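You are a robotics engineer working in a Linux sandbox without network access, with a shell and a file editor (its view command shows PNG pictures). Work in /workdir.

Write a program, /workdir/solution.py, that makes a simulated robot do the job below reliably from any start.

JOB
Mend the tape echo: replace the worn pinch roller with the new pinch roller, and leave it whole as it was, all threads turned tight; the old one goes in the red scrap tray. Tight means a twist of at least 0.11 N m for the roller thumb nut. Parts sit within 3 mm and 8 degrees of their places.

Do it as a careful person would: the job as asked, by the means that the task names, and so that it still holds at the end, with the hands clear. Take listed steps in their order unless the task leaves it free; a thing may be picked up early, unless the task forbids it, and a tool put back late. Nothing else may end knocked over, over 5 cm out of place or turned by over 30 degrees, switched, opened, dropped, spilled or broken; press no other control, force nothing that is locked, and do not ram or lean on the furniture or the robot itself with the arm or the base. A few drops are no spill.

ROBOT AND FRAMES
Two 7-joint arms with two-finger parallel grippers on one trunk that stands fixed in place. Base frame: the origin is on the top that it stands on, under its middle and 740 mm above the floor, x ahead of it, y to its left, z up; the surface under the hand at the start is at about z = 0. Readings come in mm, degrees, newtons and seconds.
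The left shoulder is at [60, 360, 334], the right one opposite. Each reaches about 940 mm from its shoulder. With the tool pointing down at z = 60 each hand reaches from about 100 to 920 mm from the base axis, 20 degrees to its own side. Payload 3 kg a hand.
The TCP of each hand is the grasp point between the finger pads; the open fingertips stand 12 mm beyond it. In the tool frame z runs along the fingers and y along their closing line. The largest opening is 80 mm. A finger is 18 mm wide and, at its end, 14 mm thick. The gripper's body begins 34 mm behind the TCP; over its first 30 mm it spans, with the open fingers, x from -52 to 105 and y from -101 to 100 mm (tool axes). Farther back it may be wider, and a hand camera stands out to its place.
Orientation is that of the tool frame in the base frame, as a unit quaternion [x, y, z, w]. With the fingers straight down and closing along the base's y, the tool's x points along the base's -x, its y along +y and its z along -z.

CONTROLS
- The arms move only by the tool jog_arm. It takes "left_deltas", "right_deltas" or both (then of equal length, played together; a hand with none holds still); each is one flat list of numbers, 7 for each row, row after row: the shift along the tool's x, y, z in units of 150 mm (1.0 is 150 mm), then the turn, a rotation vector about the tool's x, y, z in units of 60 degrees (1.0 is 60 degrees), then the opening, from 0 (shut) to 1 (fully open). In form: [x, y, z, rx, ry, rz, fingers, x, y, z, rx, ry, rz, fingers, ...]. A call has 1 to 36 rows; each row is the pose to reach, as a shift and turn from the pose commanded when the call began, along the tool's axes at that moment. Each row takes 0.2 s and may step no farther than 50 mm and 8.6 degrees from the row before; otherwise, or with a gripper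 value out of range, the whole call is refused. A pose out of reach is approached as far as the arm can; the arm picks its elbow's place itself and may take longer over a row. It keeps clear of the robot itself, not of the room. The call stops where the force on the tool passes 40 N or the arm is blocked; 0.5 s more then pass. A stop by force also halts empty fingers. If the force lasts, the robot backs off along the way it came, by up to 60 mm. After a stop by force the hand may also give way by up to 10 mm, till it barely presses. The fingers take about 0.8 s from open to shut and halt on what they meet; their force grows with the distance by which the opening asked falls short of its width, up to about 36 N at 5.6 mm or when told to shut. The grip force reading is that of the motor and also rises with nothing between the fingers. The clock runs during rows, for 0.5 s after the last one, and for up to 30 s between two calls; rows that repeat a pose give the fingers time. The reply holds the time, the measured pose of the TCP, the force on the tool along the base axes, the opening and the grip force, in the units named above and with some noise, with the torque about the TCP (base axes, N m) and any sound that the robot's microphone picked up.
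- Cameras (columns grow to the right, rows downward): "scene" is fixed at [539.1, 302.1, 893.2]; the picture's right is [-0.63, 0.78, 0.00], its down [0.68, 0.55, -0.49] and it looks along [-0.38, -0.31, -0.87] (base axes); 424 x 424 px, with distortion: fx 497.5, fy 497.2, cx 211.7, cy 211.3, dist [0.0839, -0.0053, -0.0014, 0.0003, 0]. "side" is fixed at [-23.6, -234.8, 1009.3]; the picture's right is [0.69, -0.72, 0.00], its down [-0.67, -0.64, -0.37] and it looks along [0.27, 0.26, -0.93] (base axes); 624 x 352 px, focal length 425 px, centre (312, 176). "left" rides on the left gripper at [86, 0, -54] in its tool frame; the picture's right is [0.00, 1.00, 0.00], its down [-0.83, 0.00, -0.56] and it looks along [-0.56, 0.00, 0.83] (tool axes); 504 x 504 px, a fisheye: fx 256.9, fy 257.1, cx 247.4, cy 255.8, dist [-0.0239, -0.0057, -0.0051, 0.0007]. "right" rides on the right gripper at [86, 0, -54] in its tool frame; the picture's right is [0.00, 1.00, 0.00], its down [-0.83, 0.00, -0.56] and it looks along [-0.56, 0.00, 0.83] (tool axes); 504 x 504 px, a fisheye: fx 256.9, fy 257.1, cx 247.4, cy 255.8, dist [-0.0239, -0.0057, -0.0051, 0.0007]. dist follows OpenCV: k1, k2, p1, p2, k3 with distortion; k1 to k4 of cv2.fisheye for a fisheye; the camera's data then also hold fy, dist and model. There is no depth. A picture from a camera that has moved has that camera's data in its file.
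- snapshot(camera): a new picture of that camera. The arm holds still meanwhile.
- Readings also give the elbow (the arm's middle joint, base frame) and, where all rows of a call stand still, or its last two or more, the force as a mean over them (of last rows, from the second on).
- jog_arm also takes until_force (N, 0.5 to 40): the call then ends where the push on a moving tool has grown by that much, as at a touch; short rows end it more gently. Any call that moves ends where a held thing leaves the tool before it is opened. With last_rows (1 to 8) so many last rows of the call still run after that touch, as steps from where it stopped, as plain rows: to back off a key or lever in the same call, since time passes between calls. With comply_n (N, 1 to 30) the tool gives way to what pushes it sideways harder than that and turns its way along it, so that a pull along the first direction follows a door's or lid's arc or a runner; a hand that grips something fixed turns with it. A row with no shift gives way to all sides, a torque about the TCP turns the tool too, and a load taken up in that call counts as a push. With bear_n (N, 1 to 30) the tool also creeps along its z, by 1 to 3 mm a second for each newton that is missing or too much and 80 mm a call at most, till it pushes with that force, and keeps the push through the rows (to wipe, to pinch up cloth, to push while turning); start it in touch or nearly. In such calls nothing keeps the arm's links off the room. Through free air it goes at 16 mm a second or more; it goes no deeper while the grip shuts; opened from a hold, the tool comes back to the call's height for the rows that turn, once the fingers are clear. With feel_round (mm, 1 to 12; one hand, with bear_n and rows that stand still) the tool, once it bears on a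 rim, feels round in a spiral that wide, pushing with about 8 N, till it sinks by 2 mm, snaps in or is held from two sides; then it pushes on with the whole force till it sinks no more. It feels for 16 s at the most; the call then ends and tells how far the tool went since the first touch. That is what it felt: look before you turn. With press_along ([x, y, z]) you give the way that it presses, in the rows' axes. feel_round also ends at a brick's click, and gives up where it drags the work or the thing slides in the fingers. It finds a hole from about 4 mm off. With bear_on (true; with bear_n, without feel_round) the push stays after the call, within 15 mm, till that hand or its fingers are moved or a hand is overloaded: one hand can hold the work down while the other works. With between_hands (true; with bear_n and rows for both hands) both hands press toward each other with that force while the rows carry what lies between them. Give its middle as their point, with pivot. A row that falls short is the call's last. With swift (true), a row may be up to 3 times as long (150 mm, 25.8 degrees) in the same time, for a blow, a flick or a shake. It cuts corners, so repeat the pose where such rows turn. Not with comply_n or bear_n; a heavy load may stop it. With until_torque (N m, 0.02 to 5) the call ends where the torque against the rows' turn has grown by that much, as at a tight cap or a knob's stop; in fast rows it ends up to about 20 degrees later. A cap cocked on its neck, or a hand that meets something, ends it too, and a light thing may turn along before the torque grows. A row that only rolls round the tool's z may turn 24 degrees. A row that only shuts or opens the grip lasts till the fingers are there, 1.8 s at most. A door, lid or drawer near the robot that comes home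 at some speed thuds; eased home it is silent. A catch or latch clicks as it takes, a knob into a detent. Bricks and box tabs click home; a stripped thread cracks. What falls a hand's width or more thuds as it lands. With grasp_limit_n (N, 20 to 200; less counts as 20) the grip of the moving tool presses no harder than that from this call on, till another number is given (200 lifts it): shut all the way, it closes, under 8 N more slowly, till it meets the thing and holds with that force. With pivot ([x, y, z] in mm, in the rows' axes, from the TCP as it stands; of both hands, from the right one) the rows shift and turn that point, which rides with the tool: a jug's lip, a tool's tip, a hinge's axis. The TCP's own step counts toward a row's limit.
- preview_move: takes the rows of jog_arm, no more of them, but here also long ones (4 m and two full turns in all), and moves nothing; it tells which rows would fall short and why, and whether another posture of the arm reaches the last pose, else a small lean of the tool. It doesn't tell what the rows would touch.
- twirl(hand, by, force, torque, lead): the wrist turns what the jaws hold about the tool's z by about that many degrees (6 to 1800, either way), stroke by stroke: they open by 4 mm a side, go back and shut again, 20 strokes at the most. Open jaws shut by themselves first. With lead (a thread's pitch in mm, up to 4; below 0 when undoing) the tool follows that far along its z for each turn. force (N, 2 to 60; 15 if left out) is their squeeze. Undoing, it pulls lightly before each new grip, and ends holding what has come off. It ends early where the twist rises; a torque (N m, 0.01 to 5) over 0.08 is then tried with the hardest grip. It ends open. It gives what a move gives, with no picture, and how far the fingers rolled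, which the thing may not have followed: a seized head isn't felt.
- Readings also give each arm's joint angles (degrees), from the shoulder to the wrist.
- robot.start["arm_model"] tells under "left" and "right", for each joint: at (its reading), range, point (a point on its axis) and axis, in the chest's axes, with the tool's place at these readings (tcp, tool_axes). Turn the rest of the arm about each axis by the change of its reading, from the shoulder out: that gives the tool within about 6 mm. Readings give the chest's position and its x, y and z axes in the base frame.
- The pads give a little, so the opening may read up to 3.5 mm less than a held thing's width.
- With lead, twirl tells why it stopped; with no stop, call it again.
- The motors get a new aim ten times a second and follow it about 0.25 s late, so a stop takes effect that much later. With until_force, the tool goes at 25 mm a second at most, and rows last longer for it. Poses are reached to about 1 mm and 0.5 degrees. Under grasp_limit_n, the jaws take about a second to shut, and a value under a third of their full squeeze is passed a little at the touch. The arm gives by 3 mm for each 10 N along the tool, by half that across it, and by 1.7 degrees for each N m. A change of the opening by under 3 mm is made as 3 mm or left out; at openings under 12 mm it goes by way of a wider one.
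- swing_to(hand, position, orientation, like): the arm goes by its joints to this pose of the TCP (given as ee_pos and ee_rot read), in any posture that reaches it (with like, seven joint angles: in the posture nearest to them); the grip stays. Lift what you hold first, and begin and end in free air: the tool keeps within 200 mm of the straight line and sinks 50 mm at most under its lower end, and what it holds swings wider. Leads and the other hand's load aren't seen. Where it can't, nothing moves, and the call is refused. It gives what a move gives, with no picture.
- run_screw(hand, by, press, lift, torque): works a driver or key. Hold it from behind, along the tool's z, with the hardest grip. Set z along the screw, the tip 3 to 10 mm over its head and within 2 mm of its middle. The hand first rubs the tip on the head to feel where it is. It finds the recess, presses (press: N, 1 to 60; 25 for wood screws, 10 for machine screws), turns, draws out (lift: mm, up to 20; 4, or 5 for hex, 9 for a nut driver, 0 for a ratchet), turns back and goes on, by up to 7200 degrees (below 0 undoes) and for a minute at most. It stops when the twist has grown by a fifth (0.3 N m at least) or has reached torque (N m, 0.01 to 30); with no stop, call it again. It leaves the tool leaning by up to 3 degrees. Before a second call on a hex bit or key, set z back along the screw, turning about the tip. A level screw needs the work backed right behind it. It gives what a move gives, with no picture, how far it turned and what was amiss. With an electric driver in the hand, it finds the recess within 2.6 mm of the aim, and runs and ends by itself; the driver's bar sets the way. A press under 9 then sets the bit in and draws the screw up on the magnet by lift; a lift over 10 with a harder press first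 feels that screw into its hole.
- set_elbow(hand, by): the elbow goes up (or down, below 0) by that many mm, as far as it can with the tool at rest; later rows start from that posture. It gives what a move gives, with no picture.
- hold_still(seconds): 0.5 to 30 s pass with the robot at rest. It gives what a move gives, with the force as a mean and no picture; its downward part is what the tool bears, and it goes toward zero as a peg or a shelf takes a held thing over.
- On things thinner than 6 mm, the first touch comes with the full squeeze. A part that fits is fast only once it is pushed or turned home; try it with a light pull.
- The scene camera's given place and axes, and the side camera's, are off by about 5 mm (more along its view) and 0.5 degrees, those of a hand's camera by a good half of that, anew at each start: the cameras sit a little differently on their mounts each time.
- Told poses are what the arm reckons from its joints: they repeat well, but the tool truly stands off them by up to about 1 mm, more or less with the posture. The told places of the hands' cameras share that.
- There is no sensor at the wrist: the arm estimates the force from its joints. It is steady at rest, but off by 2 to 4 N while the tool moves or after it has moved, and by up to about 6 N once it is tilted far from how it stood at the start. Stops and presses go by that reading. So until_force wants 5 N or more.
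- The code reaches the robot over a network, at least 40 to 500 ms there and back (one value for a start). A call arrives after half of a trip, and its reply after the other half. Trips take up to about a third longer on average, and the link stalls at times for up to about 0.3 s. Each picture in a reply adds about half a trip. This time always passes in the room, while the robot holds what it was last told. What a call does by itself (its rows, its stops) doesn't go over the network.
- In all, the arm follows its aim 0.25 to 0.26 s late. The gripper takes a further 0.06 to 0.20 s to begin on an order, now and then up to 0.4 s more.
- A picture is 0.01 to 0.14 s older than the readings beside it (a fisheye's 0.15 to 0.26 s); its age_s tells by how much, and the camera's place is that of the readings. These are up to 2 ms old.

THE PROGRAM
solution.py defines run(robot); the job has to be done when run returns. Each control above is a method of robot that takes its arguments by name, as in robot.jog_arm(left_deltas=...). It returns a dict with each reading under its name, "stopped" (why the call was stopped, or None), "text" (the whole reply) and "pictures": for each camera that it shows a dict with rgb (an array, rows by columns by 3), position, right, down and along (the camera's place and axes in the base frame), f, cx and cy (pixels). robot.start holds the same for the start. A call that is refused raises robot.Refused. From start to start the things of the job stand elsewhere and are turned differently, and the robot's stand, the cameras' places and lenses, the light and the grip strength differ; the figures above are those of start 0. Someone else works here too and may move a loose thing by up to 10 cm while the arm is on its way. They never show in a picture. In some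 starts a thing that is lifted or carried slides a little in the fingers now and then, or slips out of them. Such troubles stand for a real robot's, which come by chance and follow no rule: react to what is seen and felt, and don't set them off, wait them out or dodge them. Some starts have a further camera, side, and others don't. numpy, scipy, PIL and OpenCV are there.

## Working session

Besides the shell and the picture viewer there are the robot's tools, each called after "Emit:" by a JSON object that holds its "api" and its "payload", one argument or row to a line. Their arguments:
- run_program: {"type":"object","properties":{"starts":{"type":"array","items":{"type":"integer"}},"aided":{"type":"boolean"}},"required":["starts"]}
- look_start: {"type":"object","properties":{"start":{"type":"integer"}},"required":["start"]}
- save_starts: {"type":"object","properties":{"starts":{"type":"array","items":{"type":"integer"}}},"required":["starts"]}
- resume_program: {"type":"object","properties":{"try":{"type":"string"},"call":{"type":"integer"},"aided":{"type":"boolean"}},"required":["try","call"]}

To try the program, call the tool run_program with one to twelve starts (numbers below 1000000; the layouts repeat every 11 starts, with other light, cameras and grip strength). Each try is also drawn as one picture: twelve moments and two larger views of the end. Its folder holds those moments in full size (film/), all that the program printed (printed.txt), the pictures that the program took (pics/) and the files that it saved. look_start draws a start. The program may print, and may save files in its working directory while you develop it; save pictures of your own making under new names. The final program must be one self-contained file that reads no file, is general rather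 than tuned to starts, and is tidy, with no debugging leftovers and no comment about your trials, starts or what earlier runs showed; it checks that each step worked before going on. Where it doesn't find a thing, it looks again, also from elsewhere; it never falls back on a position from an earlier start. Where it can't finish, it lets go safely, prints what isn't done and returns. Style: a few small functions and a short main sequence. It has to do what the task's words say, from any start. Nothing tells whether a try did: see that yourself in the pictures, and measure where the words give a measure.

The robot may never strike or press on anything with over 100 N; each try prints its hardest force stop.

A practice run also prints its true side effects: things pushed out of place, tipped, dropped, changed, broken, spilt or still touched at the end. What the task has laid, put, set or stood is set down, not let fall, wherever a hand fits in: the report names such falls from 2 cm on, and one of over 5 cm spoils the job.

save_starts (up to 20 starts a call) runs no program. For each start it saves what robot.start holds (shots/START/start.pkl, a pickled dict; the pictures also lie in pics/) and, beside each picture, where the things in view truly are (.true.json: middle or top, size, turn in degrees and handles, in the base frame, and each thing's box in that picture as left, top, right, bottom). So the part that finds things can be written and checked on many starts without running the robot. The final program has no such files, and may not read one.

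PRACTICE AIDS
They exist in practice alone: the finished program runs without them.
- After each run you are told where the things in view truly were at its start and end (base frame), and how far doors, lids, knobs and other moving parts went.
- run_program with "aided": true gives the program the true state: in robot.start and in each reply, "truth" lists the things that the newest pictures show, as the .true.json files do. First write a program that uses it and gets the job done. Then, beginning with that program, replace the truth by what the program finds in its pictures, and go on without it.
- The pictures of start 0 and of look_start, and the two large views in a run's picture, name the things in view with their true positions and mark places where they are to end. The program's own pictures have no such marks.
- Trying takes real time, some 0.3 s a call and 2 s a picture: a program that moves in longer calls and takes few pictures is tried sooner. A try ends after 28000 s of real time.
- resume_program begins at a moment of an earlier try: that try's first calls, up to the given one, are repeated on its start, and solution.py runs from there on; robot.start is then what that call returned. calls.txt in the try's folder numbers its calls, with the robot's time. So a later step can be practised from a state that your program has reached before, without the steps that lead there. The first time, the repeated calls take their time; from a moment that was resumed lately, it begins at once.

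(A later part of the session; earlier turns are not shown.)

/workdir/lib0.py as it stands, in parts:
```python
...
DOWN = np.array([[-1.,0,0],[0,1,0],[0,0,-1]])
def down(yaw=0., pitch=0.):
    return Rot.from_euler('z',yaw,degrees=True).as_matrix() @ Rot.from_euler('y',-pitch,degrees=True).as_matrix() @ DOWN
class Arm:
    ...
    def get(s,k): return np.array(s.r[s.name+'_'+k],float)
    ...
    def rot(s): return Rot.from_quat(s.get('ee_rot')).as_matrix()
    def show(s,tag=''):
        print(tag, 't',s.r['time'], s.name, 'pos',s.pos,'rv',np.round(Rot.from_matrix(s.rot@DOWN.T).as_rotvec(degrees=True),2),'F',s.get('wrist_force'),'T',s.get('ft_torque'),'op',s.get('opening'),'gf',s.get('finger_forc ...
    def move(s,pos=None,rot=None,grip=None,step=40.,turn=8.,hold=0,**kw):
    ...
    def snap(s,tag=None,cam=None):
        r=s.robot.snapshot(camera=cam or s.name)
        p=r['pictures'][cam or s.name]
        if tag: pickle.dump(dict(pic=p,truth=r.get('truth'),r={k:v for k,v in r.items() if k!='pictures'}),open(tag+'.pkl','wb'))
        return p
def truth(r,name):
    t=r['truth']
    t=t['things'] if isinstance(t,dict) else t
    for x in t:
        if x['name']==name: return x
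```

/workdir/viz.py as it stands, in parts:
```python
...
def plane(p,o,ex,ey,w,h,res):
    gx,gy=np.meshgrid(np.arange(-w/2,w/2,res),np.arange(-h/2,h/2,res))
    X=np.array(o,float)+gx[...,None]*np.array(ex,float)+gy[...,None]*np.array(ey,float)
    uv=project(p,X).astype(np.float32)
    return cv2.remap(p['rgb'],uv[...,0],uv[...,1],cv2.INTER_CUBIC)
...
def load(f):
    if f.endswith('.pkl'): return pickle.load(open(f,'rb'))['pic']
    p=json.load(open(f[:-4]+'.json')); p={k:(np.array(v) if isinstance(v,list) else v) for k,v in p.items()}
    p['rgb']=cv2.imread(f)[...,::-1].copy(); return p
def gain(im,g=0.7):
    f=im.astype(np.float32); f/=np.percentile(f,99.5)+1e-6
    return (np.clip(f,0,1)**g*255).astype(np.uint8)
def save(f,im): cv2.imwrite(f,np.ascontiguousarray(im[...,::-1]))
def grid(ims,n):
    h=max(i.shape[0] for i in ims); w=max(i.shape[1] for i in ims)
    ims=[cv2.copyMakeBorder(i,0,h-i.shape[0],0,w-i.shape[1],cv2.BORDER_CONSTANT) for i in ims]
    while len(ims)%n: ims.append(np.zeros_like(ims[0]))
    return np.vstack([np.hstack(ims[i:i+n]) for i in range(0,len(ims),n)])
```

View /workdir/tmp/a.png

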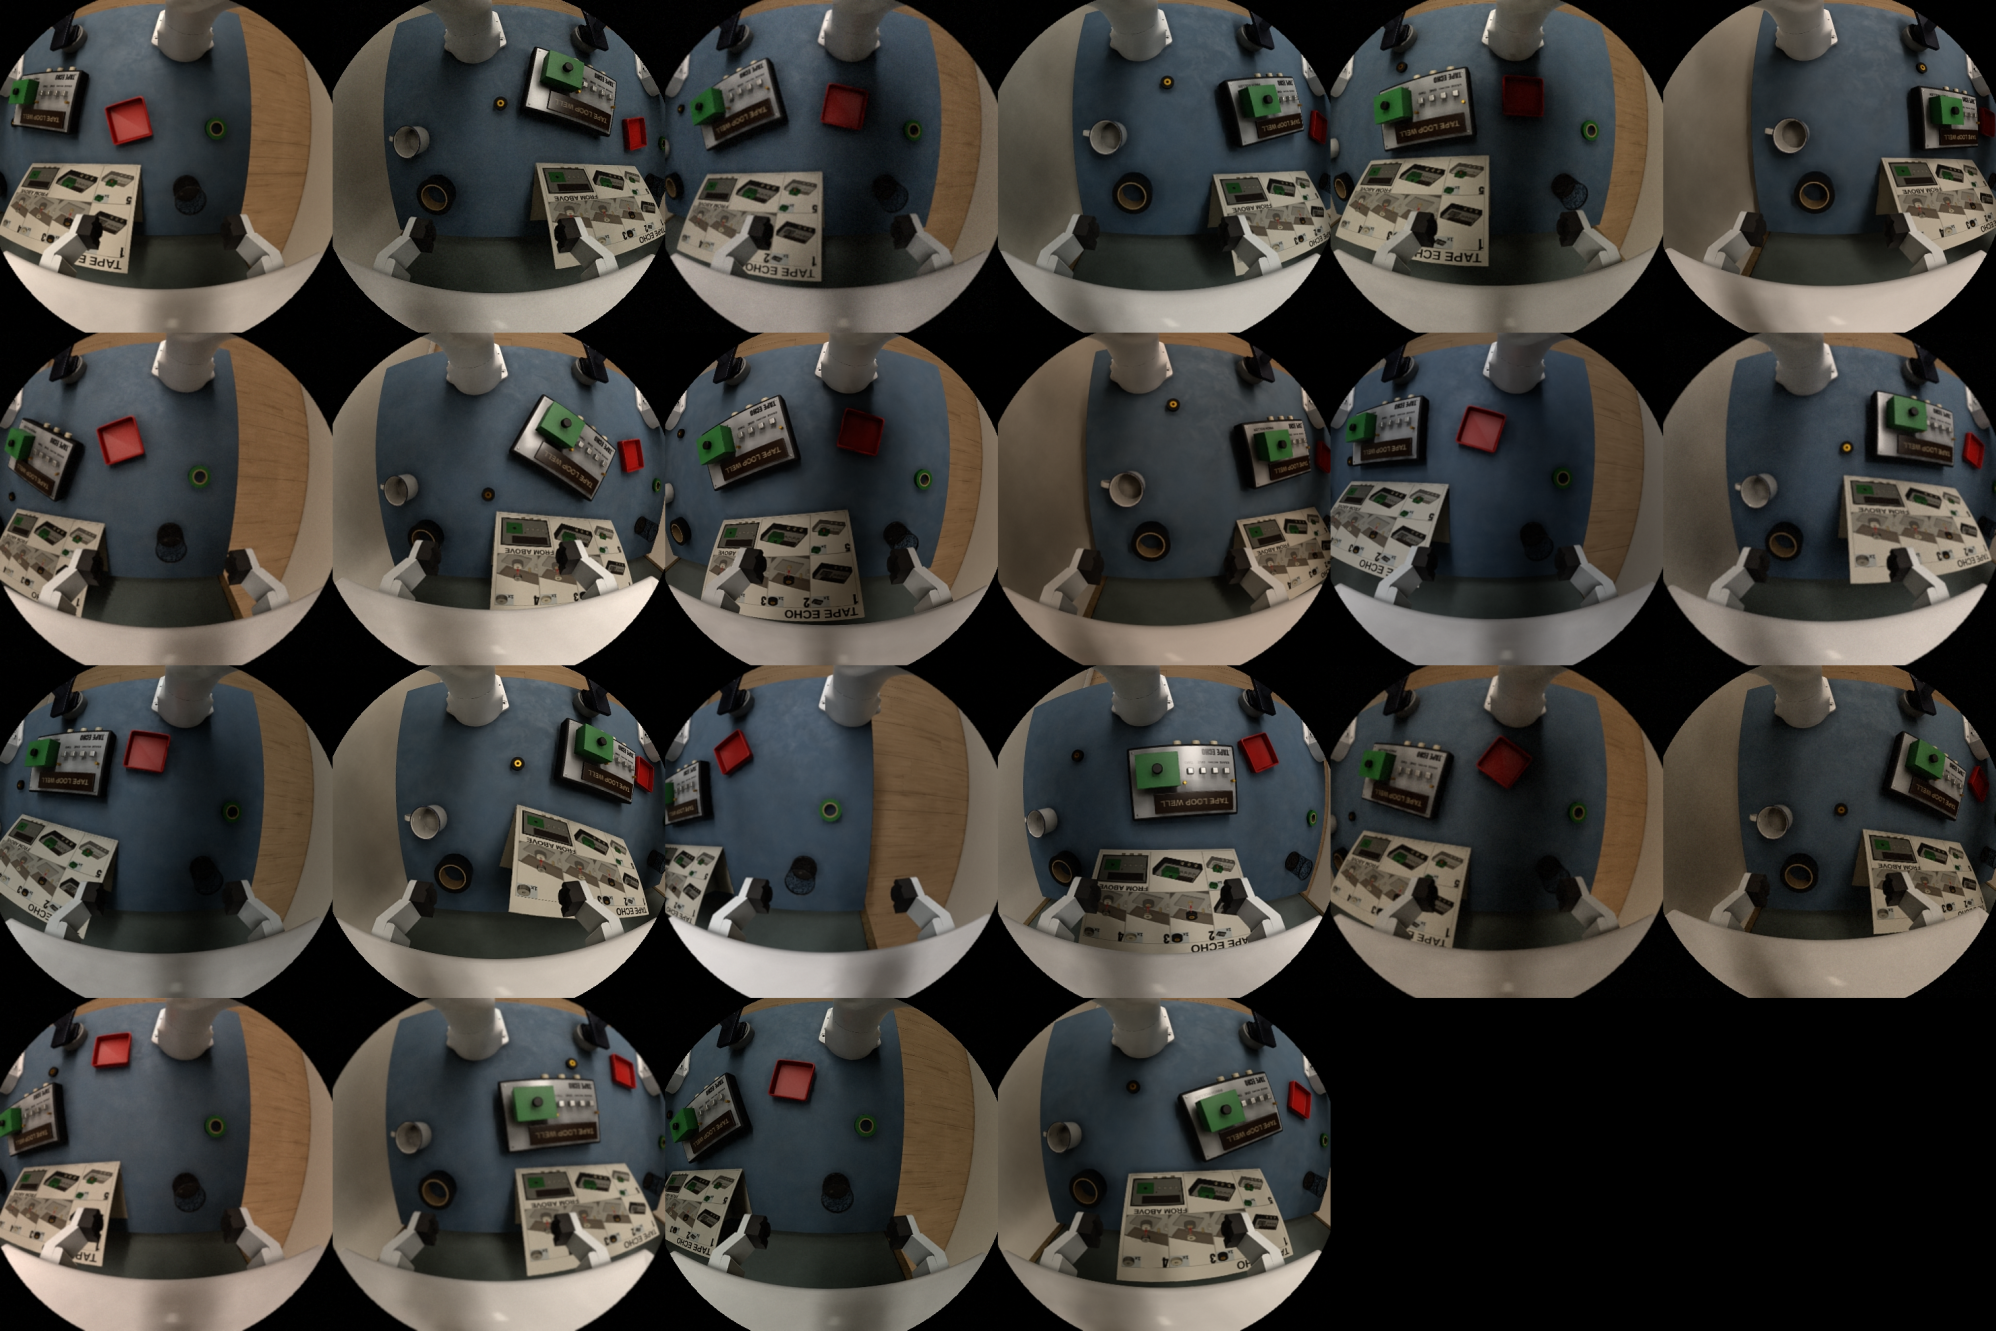

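View /workdir/tmp/b.png

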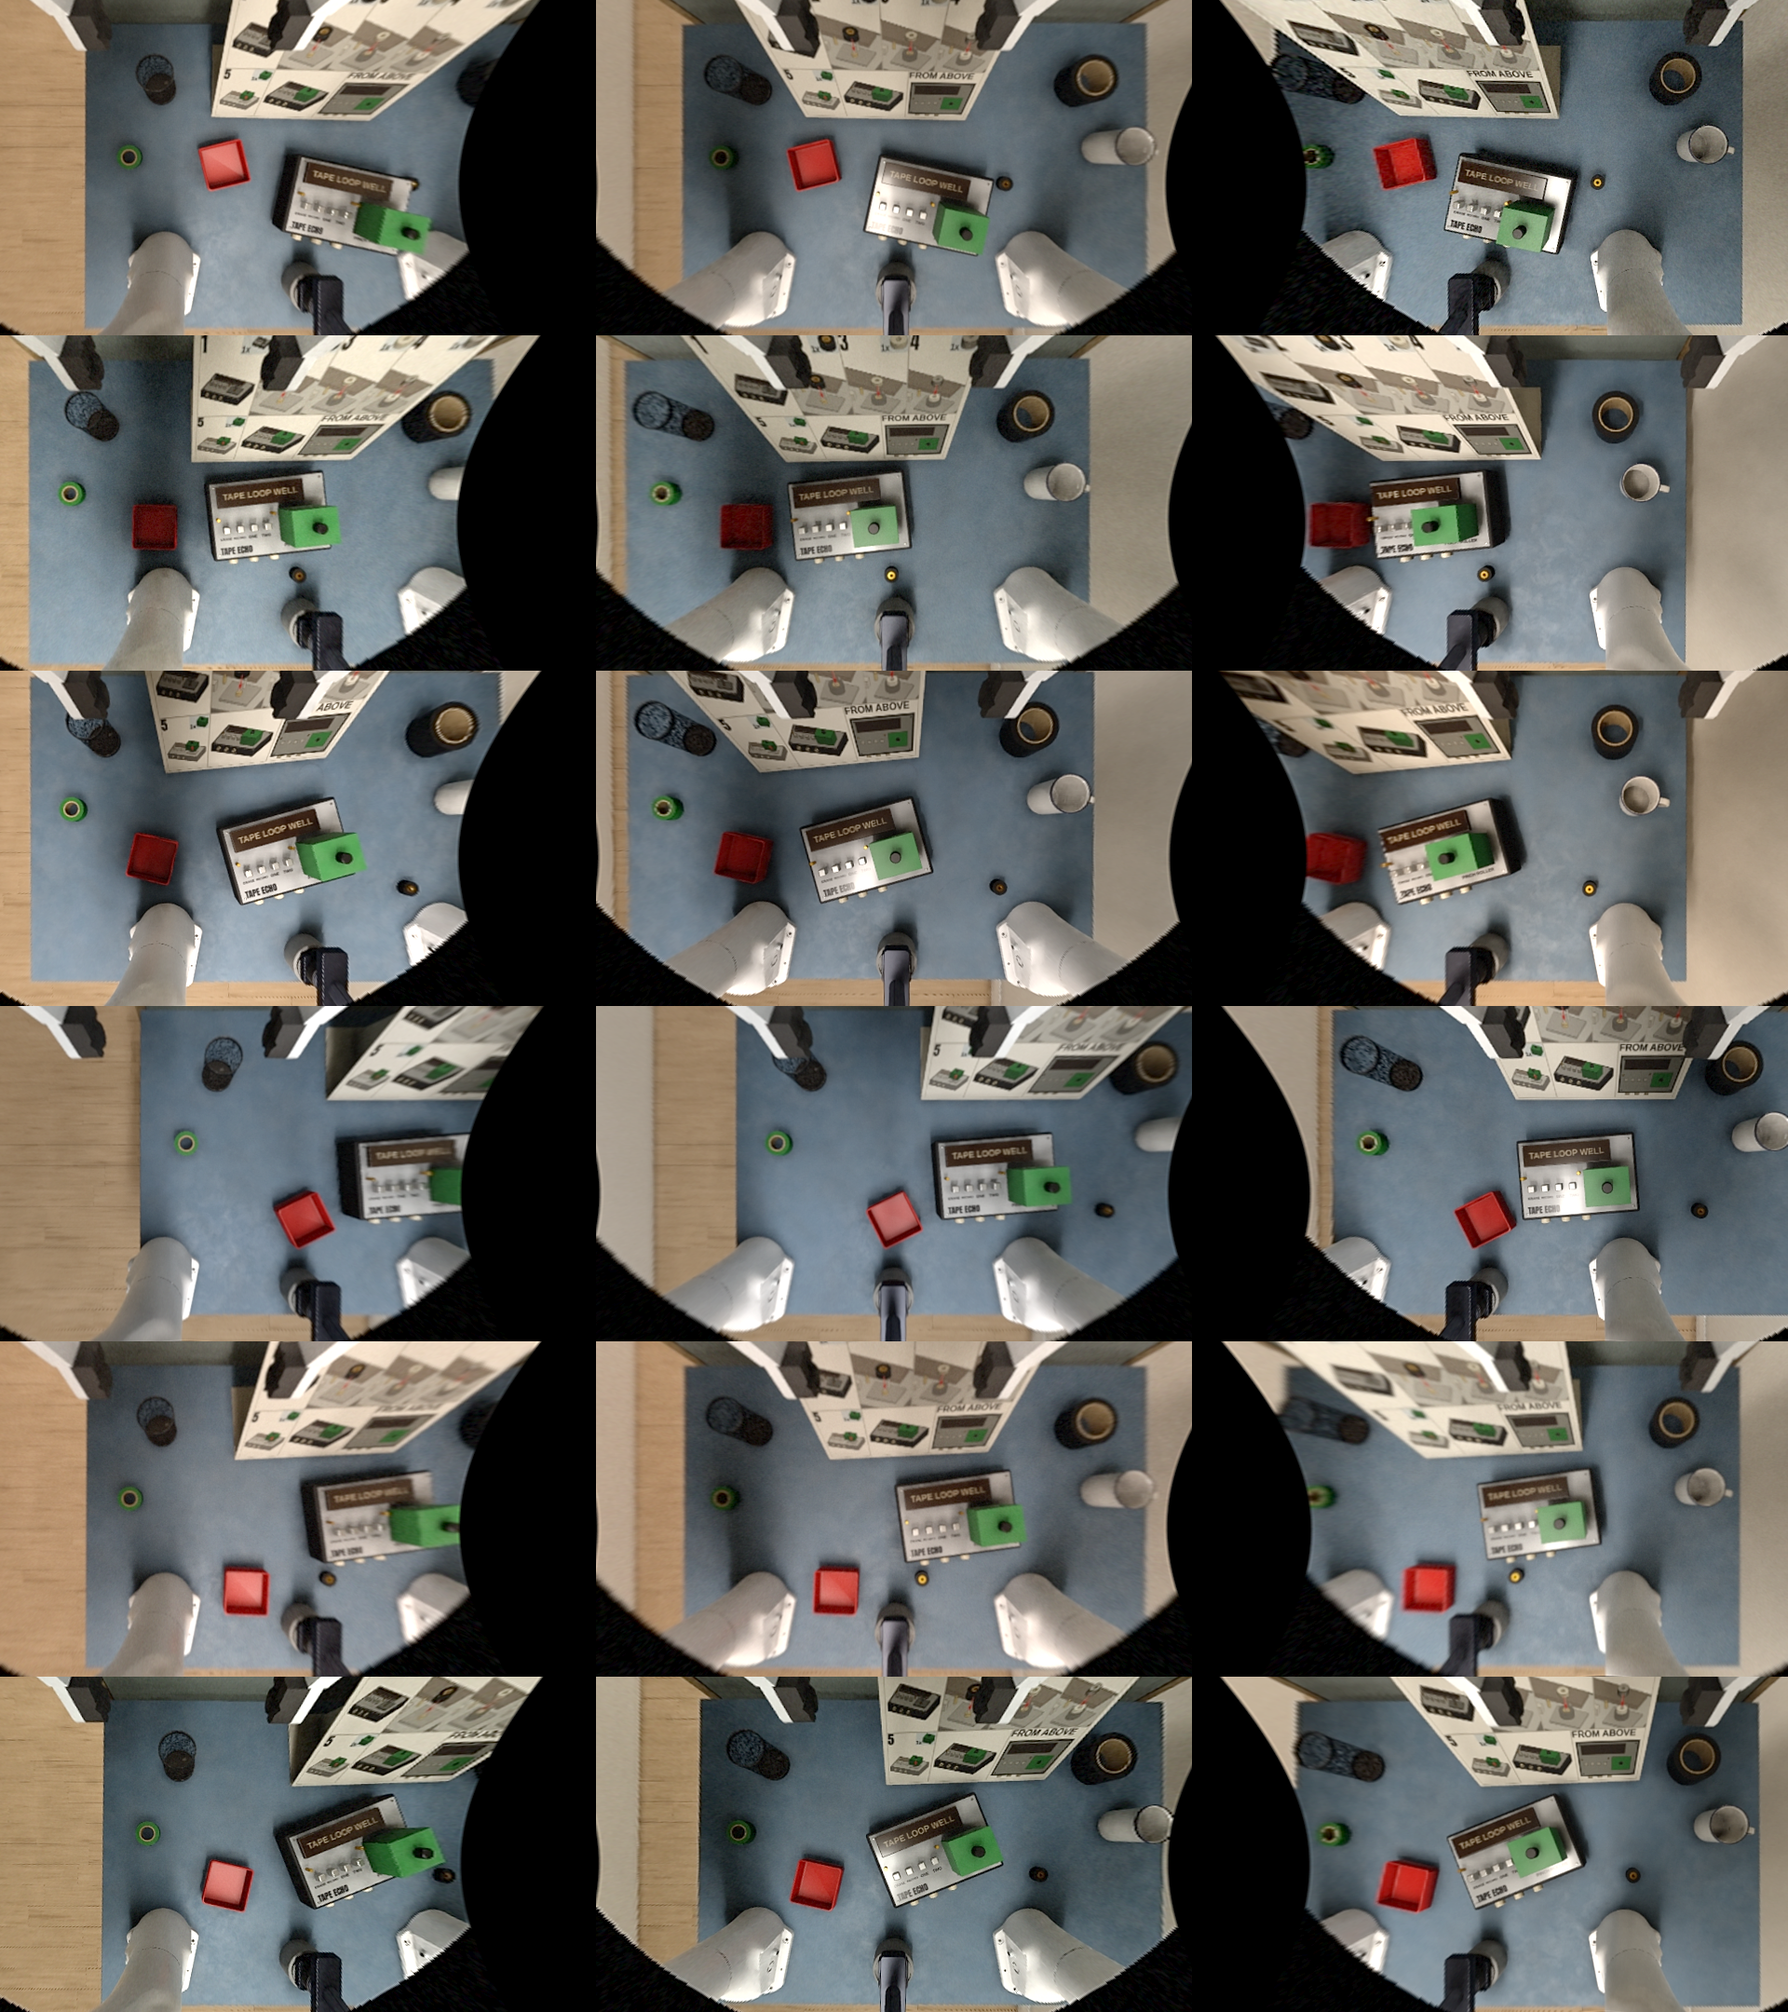

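```bash
cd /workdir; sed -i "s/        print(tag, 't'/        log(tag, 't'/" lib0.py; cat >> lib0.py <<'EOF'
np.set_printoptions(precision=2,suppress=True,linewidth=250)
def log(*a):
    with open('log.txt','a') as f: print(*a,file=f)
def brief(t): return [l for l in t.split('\n') if not l.startswith(('left_','right_','chest'))]
def campose(c,yaw,pitch):
    R=down(yaw,pitch); return np.array(c)-R@np.array([86,0,-54]),R
def tr(robot,names=('nut','washer','roller'),cam='left'):
    t=robot.snapshot(camera=cam)['truth']
    for x in t:
        if any(n in x['name'] for n in names) and 'hood' not in x['name']: log('    ',x)
EOF
cat lib0.py > solution.py; cat >> solution.py <<'EOF'
import time
def shape(robot,L,R):
    L.move(L.pos*[1,1,0]+[0,0,430]); R.move([400,-400,430])
    R.move([380,-330,330],down(90,0))
    for y,yaw,g in ((0,0,1),(0,0,0.6),(0,90,0.6),(0,90,1),(0,90,0.3)):
        L.move([380,y,250],down(yaw),grip=g)
        R.move(*campose([380,-260,300],90,55)); R.snap('hand_%d_%d'%(yaw,g*10))
    L.move([420,300,400],down(0))
    R.move(*campose([200,-250,330],90,10))
    R.move(*campose([200,-250,230],135,20)); R.snap('pole1')
    R.move(*campose([300,-0,400],180,10)); R.snap('pole2')
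    R.move(*campose([350,-0,250],180,30)); R.snap('pole3')
def precision(robot,L,R):
    R.move([400,-500,430]); L.move([300,0,400],down(0)); L.move([260,-50,200],down(0))
    rng=np.random.default_rng(0)
    p0=L.pos; R0=L.rot; c=np.zeros(3)
    def jog(d,n=1,hold=0,**kw):
        nonlocal c
        dt=DOWN.T@np.array(d,float)
        rows=[[*(dt*min(1,k/n)/150),0,0,0,1] for k in range(1,n+1+hold)]
        L.r=robot.jog_arm(left_deltas=[float(v) for r in rows for v in r],**kw); c=c+d
        log(np.array(d),n,hold,'err',L.pos-np.array([260,-50,200])-c, np.round(Rot.from_matrix(L.rot@DOWN.T).as_rotvec(degrees=True),2), L.r['time'])
    for i in range(3): jog([0,0,0])
    for d in ([.3,0,0],[.3,0,0],[.3,0,0],[-.3,0,0],[-.3,0,0],[0,.3,0],[0,.3,0],[0,-.3,0],[0,1,0],[0,-1,0],[1,0,0],[-1,0,0]): jog(d)
    for i in range(3):
        jog([0,0,-20],2); jog([0,0,0]); jog([0,0,20],2); jog([0,0,0],1,5)
    for i in range(3):
        jog([0,0,-20],10); jog([0,0,20],10)
    for i in range(2):
        jog([0,0,-20],10,until_force=6); jog([0,0,20],10,until_force=6)
    for i in range(10): jog([0,0,-2])
    for i in range(4):
        jog([40,40,0],2); jog([-40,-40,0],2)
def twirl(robot,L,R,force):
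    h=truth(robot.start,'green roller hood'); yaw=h['yaw']+90; c=np.array(h['centre']); Q=down(yaw)
    L.move(L.pos*[1,1,0]+[0,0,430]); R.move([400,-500,430])
    L.move([c[0],c[1],350],Q);L.move([c[0],c[1],180],Q,grip=0.6); L.move([c[0],c[1],137],Q,step=5); L.move(grip=0)
    L.move([c[0],c[1],230],Q,step=10); L.move([400,30,230],Q,step=15); L.move([400,30,90],Q,step=10); L.move([400,30,60],until_force=5); L.move(grip=.6); L.move([400,30,200])
    s=c+Q@[6,0,0]
    L.move([s[0],s[1],200],Q); L.move([s[0],s[1],114],Q,step=8)
    for i in range(3):
        t=time.time()
        L.r=robot.twirl(hand='left',by=-1800,lead=-1.0,force=force); L.show('twirl'); log(brief(L.r['text']),time.time()-t); tr(robot,('nut',))
        if L.get('opening')<26: break
    L.move([s[0],s[1],140],Q,grip=0); L.move([s[0],s[1],110],Q,until_force=5,step=2); log(brief(L.r['text'])); tr(robot,('nut',))
    for i in range(4):
        t=time.time()
        L.r=robot.twirl(hand='left',by=1800,lead=1.0,force=force,torque=0.16); L.show('twirl'); log(brief(L.r['text']),time.time()-t); tr(robot,('nut',))
        if L.r['stopped']: break
    L.move([s[0],s[1],150],Q,grip=0.6)
def run(robot):
    L=Arm(robot,'left'); R=Arm(robot,'right')
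    y=truth(robot.start,'green roller hood')['centre'][1]
    if abs(y+310)<3: twirl(robot,L,R,20)
    elif abs(y+147)<3: shape(robot,L,R)
    elif abs(y+44)<3: precision(robot,L,R)
EOF
sed -i 's/\[400,30,/[350,80,/g' solution.py
```

```text
(no output)
```

Emit:
{"api": "run_program", "payload": {
  "starts": [3,1,7],
  "aided": true
}}

```text
start 3: the program ran to its end; ended at 34 s after 26 calls; force stops 0; side effects: none; picture: runs/007_start3/film.png
truly, at the start (base frame, mm): tape echo middle [288.0, -97.0, 55.0], turned -119.0 degrees; new pinch roller middle [431.0, -325.0, 8.0], turned -70.0 degrees; green roller hood middle [243.0, -147.0, 101.0], turned -119.0 degrees; red scrap tray inside top [278.0, 183.0, 4.0], turned -74.0 degrees; tape echo leaflet middle [599.0, -102.0, 133.0], turned -96.0 degrees; enamel mug middle [400.0, -600.0, 40.0], turned -102.0 degrees; duct tape middle [570.0, -530.0, 24.0], turned -105.0 degrees
truly, at the end (base frame, mm): tape echo middle [288.0, -97.0, 55.0], turned -119.0 degrees; new pinch roller middle [431.0, -325.0, 8.0], turned -70.0 degrees; green roller hood middle [243.0, -147.0, 101.0], turned -119.0 degrees; red scrap tray inside top [278.0, 183.0, 4.0], turned -74.0 degrees; red scrap tray middle [278.0, 183.0, 18.0], turned -74.0 degrees; pen pot middle [560.0, 320.0, 49.0], turned -71.0 degrees; tape echo leaflet middle [599.0, -102.0, 133.0], turned -96.0 degrees; insulating tape middle [380.0, 400.0, 10.0], turned -76.0 degrees

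start 1: the program ran to its end; ended at 86 s after 58 calls; force stops 0; side effects: none; picture: runs/007_start1/film.png
truly, at the start (base frame, mm): tape echo middle [246.0, 23.0, 55.0], turned -74.0 degrees; new pinch roller middle [204.0, -281.0, 8.0], turned 53.0 degrees; green roller hood middle [248.0, -44.0, 101.0], turned -74.0 degrees; red scrap tray inside top [274.0, 339.0, 4.0], turned -101.0 degrees; tape echo leaflet middle [560.0, 70.0, 133.0], turned -89.0 degrees; pen pot middle [510.0, 470.0, 49.0], turned -71.0 degrees; duct tape middle [520.0, -380.0, 24.0], turned -105.0 degrees
truly, at the end (base frame, mm): tape echo middle [246.0, 23.0, 55.0], turned -74.0 degrees; new pinch roller middle [204.0, -281.0, 8.0], turned 53.0 degrees; green roller hood middle [248.0, -44.0, 101.0], turned -74.0 degrees; red scrap tray inside top [274.0, 339.0, 4.0], turned -101.0 degrees; tape echo leaflet middle [560.0, 70.0, 133.0], turned -89.0 degrees; enamel mug middle [350.0, -450.0, 40.0], turned -102.0 degrees; red scrap tray middle [274.0, 339.0, 18.0], turned -101.0 degrees; duct tape middle [520.0, -380.0, 24.0], turned -105.0 degrees

start 7: the program ran to its end; ended at 252 s after 26 calls; force stops 0; side effects: none; picture: runs/007_start7/film.png
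truly, at the start (base frame, mm): tape echo middle [294.0, -243.0, 55.0], turned -85.0 degrees; new pinch roller middle [206.0, -556.0, 8.0], turned 21.0 degrees; green roller hood middle [283.0, -310.0, 101.0], turned -85.0 degrees; red scrap tray inside top [187.0, -2.0, 4.0], turned -63.0 degrees; enamel mug middle [400.0, -700.0, 40.0], turned -102.0 degrees; tape echo leaflet middle [596.0, -281.0, 133.0], turned -90.0 degrees; duct tape middle [570.0, -630.0, 24.0], turned -105.0 degrees; pen pot middle [560.0, 220.0, 49.0], turned -71.0 degrees
truly, at the end (base frame, mm): tape echo middle [294.0, -243.0, 55.0], turned -85.0 degrees; new pinch roller middle [206.0, -556.0, 8.0], turned 21.0 degrees; white roller washer middle [277.0, -310.0, 96.0], turned -85.0 degrees; roller thumb nut middle [277.0, -310.0, 112.0], turned 136.0 degrees; green roller hood middle [350.0, 80.0, 38.0], turned -85.0 degrees; worn pinch roller middle [277.0, -310.0, 84.0], turned -85.0 degrees; red scrap tray inside top [187.0, -2.0, 4.0], turned -63.0 degrees; tape echo leaflet middle [596.0, -281.0, 133.0], turned -90.0 degrees; red scrap tray middle [187.0, -2.0, 18.0], turned -63.0 degrees; enamel mug middle [400.0, -700.0, 40.0], turned -102.0 degrees; duct tape middle [570.0, -630.0, 24.0], turned -105.0 degrees
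```

```bash
cd /workdir; grep -v "^move" runs/007_start1/log.txt; sed 's/ q \[.*//' runs/007_start7/log.txt | tail -22
```

```text
[0 0 0] 1 0 err [-0.8 -0.3  1. ] [0. 0. 0.] 8.7
[0 0 0] 1 0 err [-0.9 -0.3  1. ] [0. 0. 0.] 9.7
[0 0 0] 1 0 err [-0.9 -0.3  1. ] [0. 0. 0.] 10.7
[0.3 0.  0. ] 1 0 err [ 0.  -0.4  0.8] [0. 0. 0.] 11.7
[0.3 0.  0. ] 1 0 err [-0.4 -0.5  0.8] [0. 0. 0.] 12.7
[0.3 0.  0. ] 1 0 err [-0.6 -0.5  0.8] [0. 0. 0.] 13.7
[-0.3  0.   0. ] 1 0 err [-0.3 -0.5  0.8] [0. 0. 0.] 14.7
[-0.3  0.   0. ] 1 0 err [ 0.  -0.5  0.8] [0. 0. 0.] 15.6
[0.  0.3 0. ] 1 0 err [-0.1 -0.8  0.8] [0. 0. 0.] 16.6
[0.  0.3 0. ] 1 0 err [0.1 0.  0.8] [0. 0. 0.] 17.6
[ 0.  -0.3  0. ] 1 0 err [0.1 0.2 0.8] [0. 0. 0.] 18.6
[0 1 0] 1 0 err [ 0.1 -0.8  0.8] [0. 0. 0.] 19.6
[ 0 -1  0] 1 0 err [ 0.  -0.1  0.7] [0. 0. 0.] 20.5
[1 0 0] 1 0 err [0.1 0.1 0.7] [0. 0. 0.] 21.6
[-1  0  0] 1 0 err [ 0.1 -0.   0.6] [0. 0. 0.] 22.6
[  0   0 -20] 2 0 err [-0.2 -0.   0.5] [0. 0. 0.] 23.7
[0 0 0] 1 0 err [-0.4 -0.   0.5] [0. 0. 0.] 24.7
[ 0  0 20] 2 0 err [-0.5 -0.   0.2] [0. 0. 0.] 25.9
[0 0 0] 1 5 err [-0.5 -0.   0.3] [0. 0. 0.] 27.9
[  0   0 -20] 2 0 err [-0.6 -0.2  0.3] [0. 0. 0.] 29.1
[0 0 0] 1 0 err [-0.6 -0.3  0.5] [0. 0. 0.] 30.1
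[ 0  0 20] 2 0 err [-0.7 -0.3  0.2] [0. 0. 0.] 31.3
[0 0 0] 1 5 err [-0.7 -0.4  0.3] [0. 0. 0.] 33.3
[  0   0 -20] 2 0 err [-0.6 -0.1  0.1] [0. 0. 0.] 34.5
[0 0 0] 1 0 err [-0.6 -0.2  0.4] [0. 0. 0.] 35.5
[ 0  0 20] 2 0 err [-0.7 -0.1  0.4] [0. 0. 0.] 36.7
[0 0 0] 1 5 err [-0.7 -0.1  0.1] [0. 0. 0.] 38.7
[  0   0 -20] 10 0 err [-0.5 -0.   0.7] [0. 0. 0.] 41.4
[ 0  0 20] 10 0 err [-0.7 -0.1  0. ] [0. 0. 0.] 44.2
[  0   0 -20] 10 0 err [-0.7 -0.5  0.7] [0. 0. 0.] 47.0
[ 0  0 20] 10 0 err [-0.5 -0.2  0.3] [0. 0. 0.] 49.8
[  0   0 -20] 10 0 err [-0.3  0.1  0.3] [0. 0. 0.] 52.6
[ 0  0 20] 10 0 err [-0.5 -0.   0.5] [0. 0. 0.] 55.4
[  0   0 -20] 10 0 err [-0.4 -0.1  0.2] [0. 0. 0.] 58.2
[ 0  0 20] 10 0 err [-0.9  0.1 -0.1] [0. 0. 0.] 61.0
[  0   0 -20] 10 0 err [-0.3 -0.3  0.5] [0. 0. 0.] 63.7
[ 0  0 20] 10 0 err [-0.6 -0.1  0.3] [0. 0. 0.] 66.5
[ 0  0 -2] 1 0 err [-0.4  0.2 -0.1] [0. 0. 0.] 67.5
[ 0  0 -2] 1 0 err [-0.8  0.1  0.3] [0. 0. 0.] 68.5
[ 0  0 -2] 1 0 err [-0.8 -0.1  0.3] [0. 0. 0.] 69.5
[ 0  0 -2] 1 0 err [-0.6 -0.   0.5] [0. 0. 0.] 70.5
[ 0  0 -2] 1 0 err [-0.7 -0.   0.3] [0. 0. 0.] 71.4
[ 0  0 -2] 1 0 err [-0.8  0.1  0.5] [0. 0. 0.] 72.4
[ 0  0 -2] 1 0 err [-0.8  0.1  0.5] [0. 0. 0.] 73.4
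[ 0  0 -2] 1 0 err [-0.6  0.2  0.4] [0. 0. 0.] 74.4
[ 0  0 -2] 1 0 err [-0.6  0.2  0.3] [0. 0. 0.] 75.4
[ 0  0 -2] 1 0 err [-0.4  0.1  0.4] [0. 0. 0.] 76.3
[40 40  0] 2 0 err [0.  0.4 0.3] [-0.11  0.    0.  ] 77.6
[-40 -40   0] 2 0 err [-0.6 -0.4  0.2] [ 0.11 -0.11  0.  ] 78.8
[40 40  0] 2 0 err [-0.2  0.4 -0.2] [-0.11  0.11  0.  ] 80.0
[-40 -40   0] 2 0 err [-0.7 -0.6  0.4] [0. 0. 0.] 81.3
[40 40  0] 2 0 err [-0.2  0.1 -0.2] [-0.11  0.11  0.  ] 82.5
[-40 -40   0] 2 0 err [-0.4 -0.6  0.5] [ 0.11 -0.11  0.  ] 83.7
[40 40  0] 2 0 err [ 0.  -0.1  0.4] [-0.11  0.    0.  ] 84.8
[-40 -40   0] 2 0 err [-1.4 -0.6  0.3] [ 0.11 -0.11  0.  ] 86.0
move t 23.9 left pos [350.1  80.   73.8] rv [0.   0.11 4.81] F [ 1.3 -0.5  2.9] T [0.01 0.2  0.03] op 21.2 gf 30.3 stop stopped in row 1 (left hand): the force on the tool changed by as much as was asked; the commanded pose now lies on the row's line, as far along as the tool got
move t 25.1 left pos [350.1  80.   73.7] rv [0.   0.11 4.81] F [ 1.3 -0.3  3.1] T [0.   0.22 0.03] op 48.1 gf 0.0 stop None
move t 26.5 left pos [348.7  80.  200.7] rv [-0.11  0.11  4.81] F [ 0.7 -1.9 -0.6] T [0.11 0.08 0.  ] op 48.1 gf 0.2 stop None
move t 29.1 left pos [ 277.7 -311.3  197.6] rv [ 0.34 -0.23  5.04] F [0.1 1.8 0.6] T [-0.3   0.11  0.03] op 48.1 gf 0.1 stop None
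move t 32.2 left pos [ 277.8 -310.5  114.4] rv [-0.34  0.11  4.93] F [ 1.  -0.3  0.4] T [-0.08  0.11  0.12] op 48.1 gf 0.0 stop None
twirl t 94.4 left pos [ 277.7 -310.   115.9] rv [-0.46 -0.23 15.17] F [ 0.5 -0.4 -0.4] T [-0.09  0.07  0.01] op 37.7 gf 0.0 stop None
['time: 94.4', 'fingers rolled: -551.0', 'strokes: 5'] 63.89632248878479
     {'name': 'roller thumb nut', 'centre': [277.0, -310.0, 108.0], 'size': [24.0, 24.0, 12.0], 'yaw': 105.0, 'tilt': 0, 'foot_top_z': [102.0, 114.0]}
twirl t 161.4 left pos [ 277.8 -310.2  117.2] rv [ 0.34 -0.46  5.96] F [ 1.4  0.6 -0.2] T [-0.17  0.14  0.09] op 37.7 gf 0.1 stop None
['time: 161.4', 'fingers rolled: -710.0', 'strokes: 5'] 76.01914048194885
     {'name': 'roller thumb nut', 'centre': [277.0, -310.0, 110.0], 'size': [24.0, 24.0, 12.0], 'yaw': 96.0, 'tilt': 0, 'foot_top_z': [104.0, 116.0]}
twirl t 244.5 left pos [ 277.5 -310.   119.4] rv [ -1.29  -0.97 158.09] F [ 1.5 -0.2  1.1] T [-0.01  0.22  0.11] op 37.7 gf 0.1 stop None
['time: 244.5', 'fingers rolled: -872.0', 'strokes: 6'] 92.87559652328491
     {'name': 'roller thumb nut', 'centre': [277.0, -310.0, 113.0], 'size': [24.0, 24.0, 12.0], 'yaw': -112.0, 'tilt': 0, 'foot_top_z': [107.0, 119.0]}
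move t 248.5 left pos [ 278.2 -309.6  128.2] rv [ 0.   -0.47 45.64] F [  3.    0.  -17.4] T [0.   0.03 0.02] op 23.2 gf 30.7 stop None
move t 249.3 left pos [ 278.1 -309.7  128.8] rv [ 0.   -0.47 45.79] F [  0.5   2.6 -16.9] T [0.02 0.09 0.06] op 23.2 gf 31.4 stop None
['time: 249.3', 'left hand out of reach, approached as far as the arm can: row 1 (row 1: joint 7 at its end (1 is at the shoulder); short by 2.0 mm and 4.0 degrees)', "left joints allow a turn about the tool's z of: [0.0, -330.0]"]
     {'name': 'roller thumb nut', 'centre': [277.0, -310.0, 112.0], 'size': [24.0, 24.0, 12.0], 'yaw': 136.0, 'tilt': 0, 'foot_top_z': [106.0, 118.0]}
twirl t 250.5 left pos [ 278.2 -311.2  134.9] rv [-0.82 -0.71 45.79] F [0.7 0.3 1. ] T [-0.1  0.   0.1] op 10.4 gf 0.1 stop the grip shut on nothing
['time: 250.5', 'fingers rolled: 0.0', 'strokes: 0', 'stopped: the grip shut on nothing'] 1.4864270687103271
     {'name': 'roller thumb nut', 'centre': [277.0, -310.0, 112.0], 'size': [24.0, 24.0, 12.0], 'yaw': 136.0, 'tilt': 0, 'foot_top_z': [106.0, 118.0]}
move t 252.0 left pos [ 278.5 -310.8  134.6] rv [-0.94 -0.59 45.28] F [0.3 0.4 0.3] T [-0.09  0.11  0.  ] op 48.1 gf 0.1 stop None
```

```bash
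cd /workdir; cat >> viz.py <<'EOF'
def ruled(p,o,ex,ey,w,h,res,step=20,g=0.6):
    im=gain(plane(p,o,ex,ey,w,h,res),g).copy()
    for k in range(-int(w/2)//step*step,int(w/2),step):
        x=int((w/2+k)/res); cv2.putText(im,str(k),(x-10,12),0,0.35,(255,255,0))
        for j in range(-int(h/2)//step*step,int(h/2),step): cv2.circle(im,(x,int((h/2+j)/res)),1,(255,0,0),-1)
    for j in range(-int(h/2)//step*step,int(h/2),step): cv2.putText(im,str(j),(2,int((h/2+j)/res)+4),0,0.35,(255,255,0))
    return im
EOF
python3 -c "
from viz import *
d='runs/007_start3/'
ims=[ruled(load(d+n+'.pkl'),[380,0,310],[1,0,0],[0,0,-1],300,240,0.45) for n in ['hand_0_6','hand_90_10','hand_90_6']]
ims.append(ruled(load(d+'pole1.pkl'),[0,0,120],[1,0,0],[0,0,-1],300,240,0.45))
ims.append(ruled(load(d+'pole2.pkl'),[0,0,100],[0,-1,0],[-1,0,0],300,240,0.45))
ims.append(ruled(load('shots/10/pics/000_side.png'),[0,0,120],[1,0,0],[0,0,-1],300,240,0.45))
save('tmp/a.png',grid(ims,3))
d='runs/005_start0/'
save('tmp/b.png',grid([gain(load(d+n+'.pkl')['rgb'])[120:420,100:400].repeat(3,0).repeat(3,1)[::2,::2] for n in ['nut_held','nut_parked','washer_on','washer_held','washer_parked','roller_on','roller_held','bare1','bare2','bare3','new_table','new_held']],4))
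"
```

```text
(no output)
```

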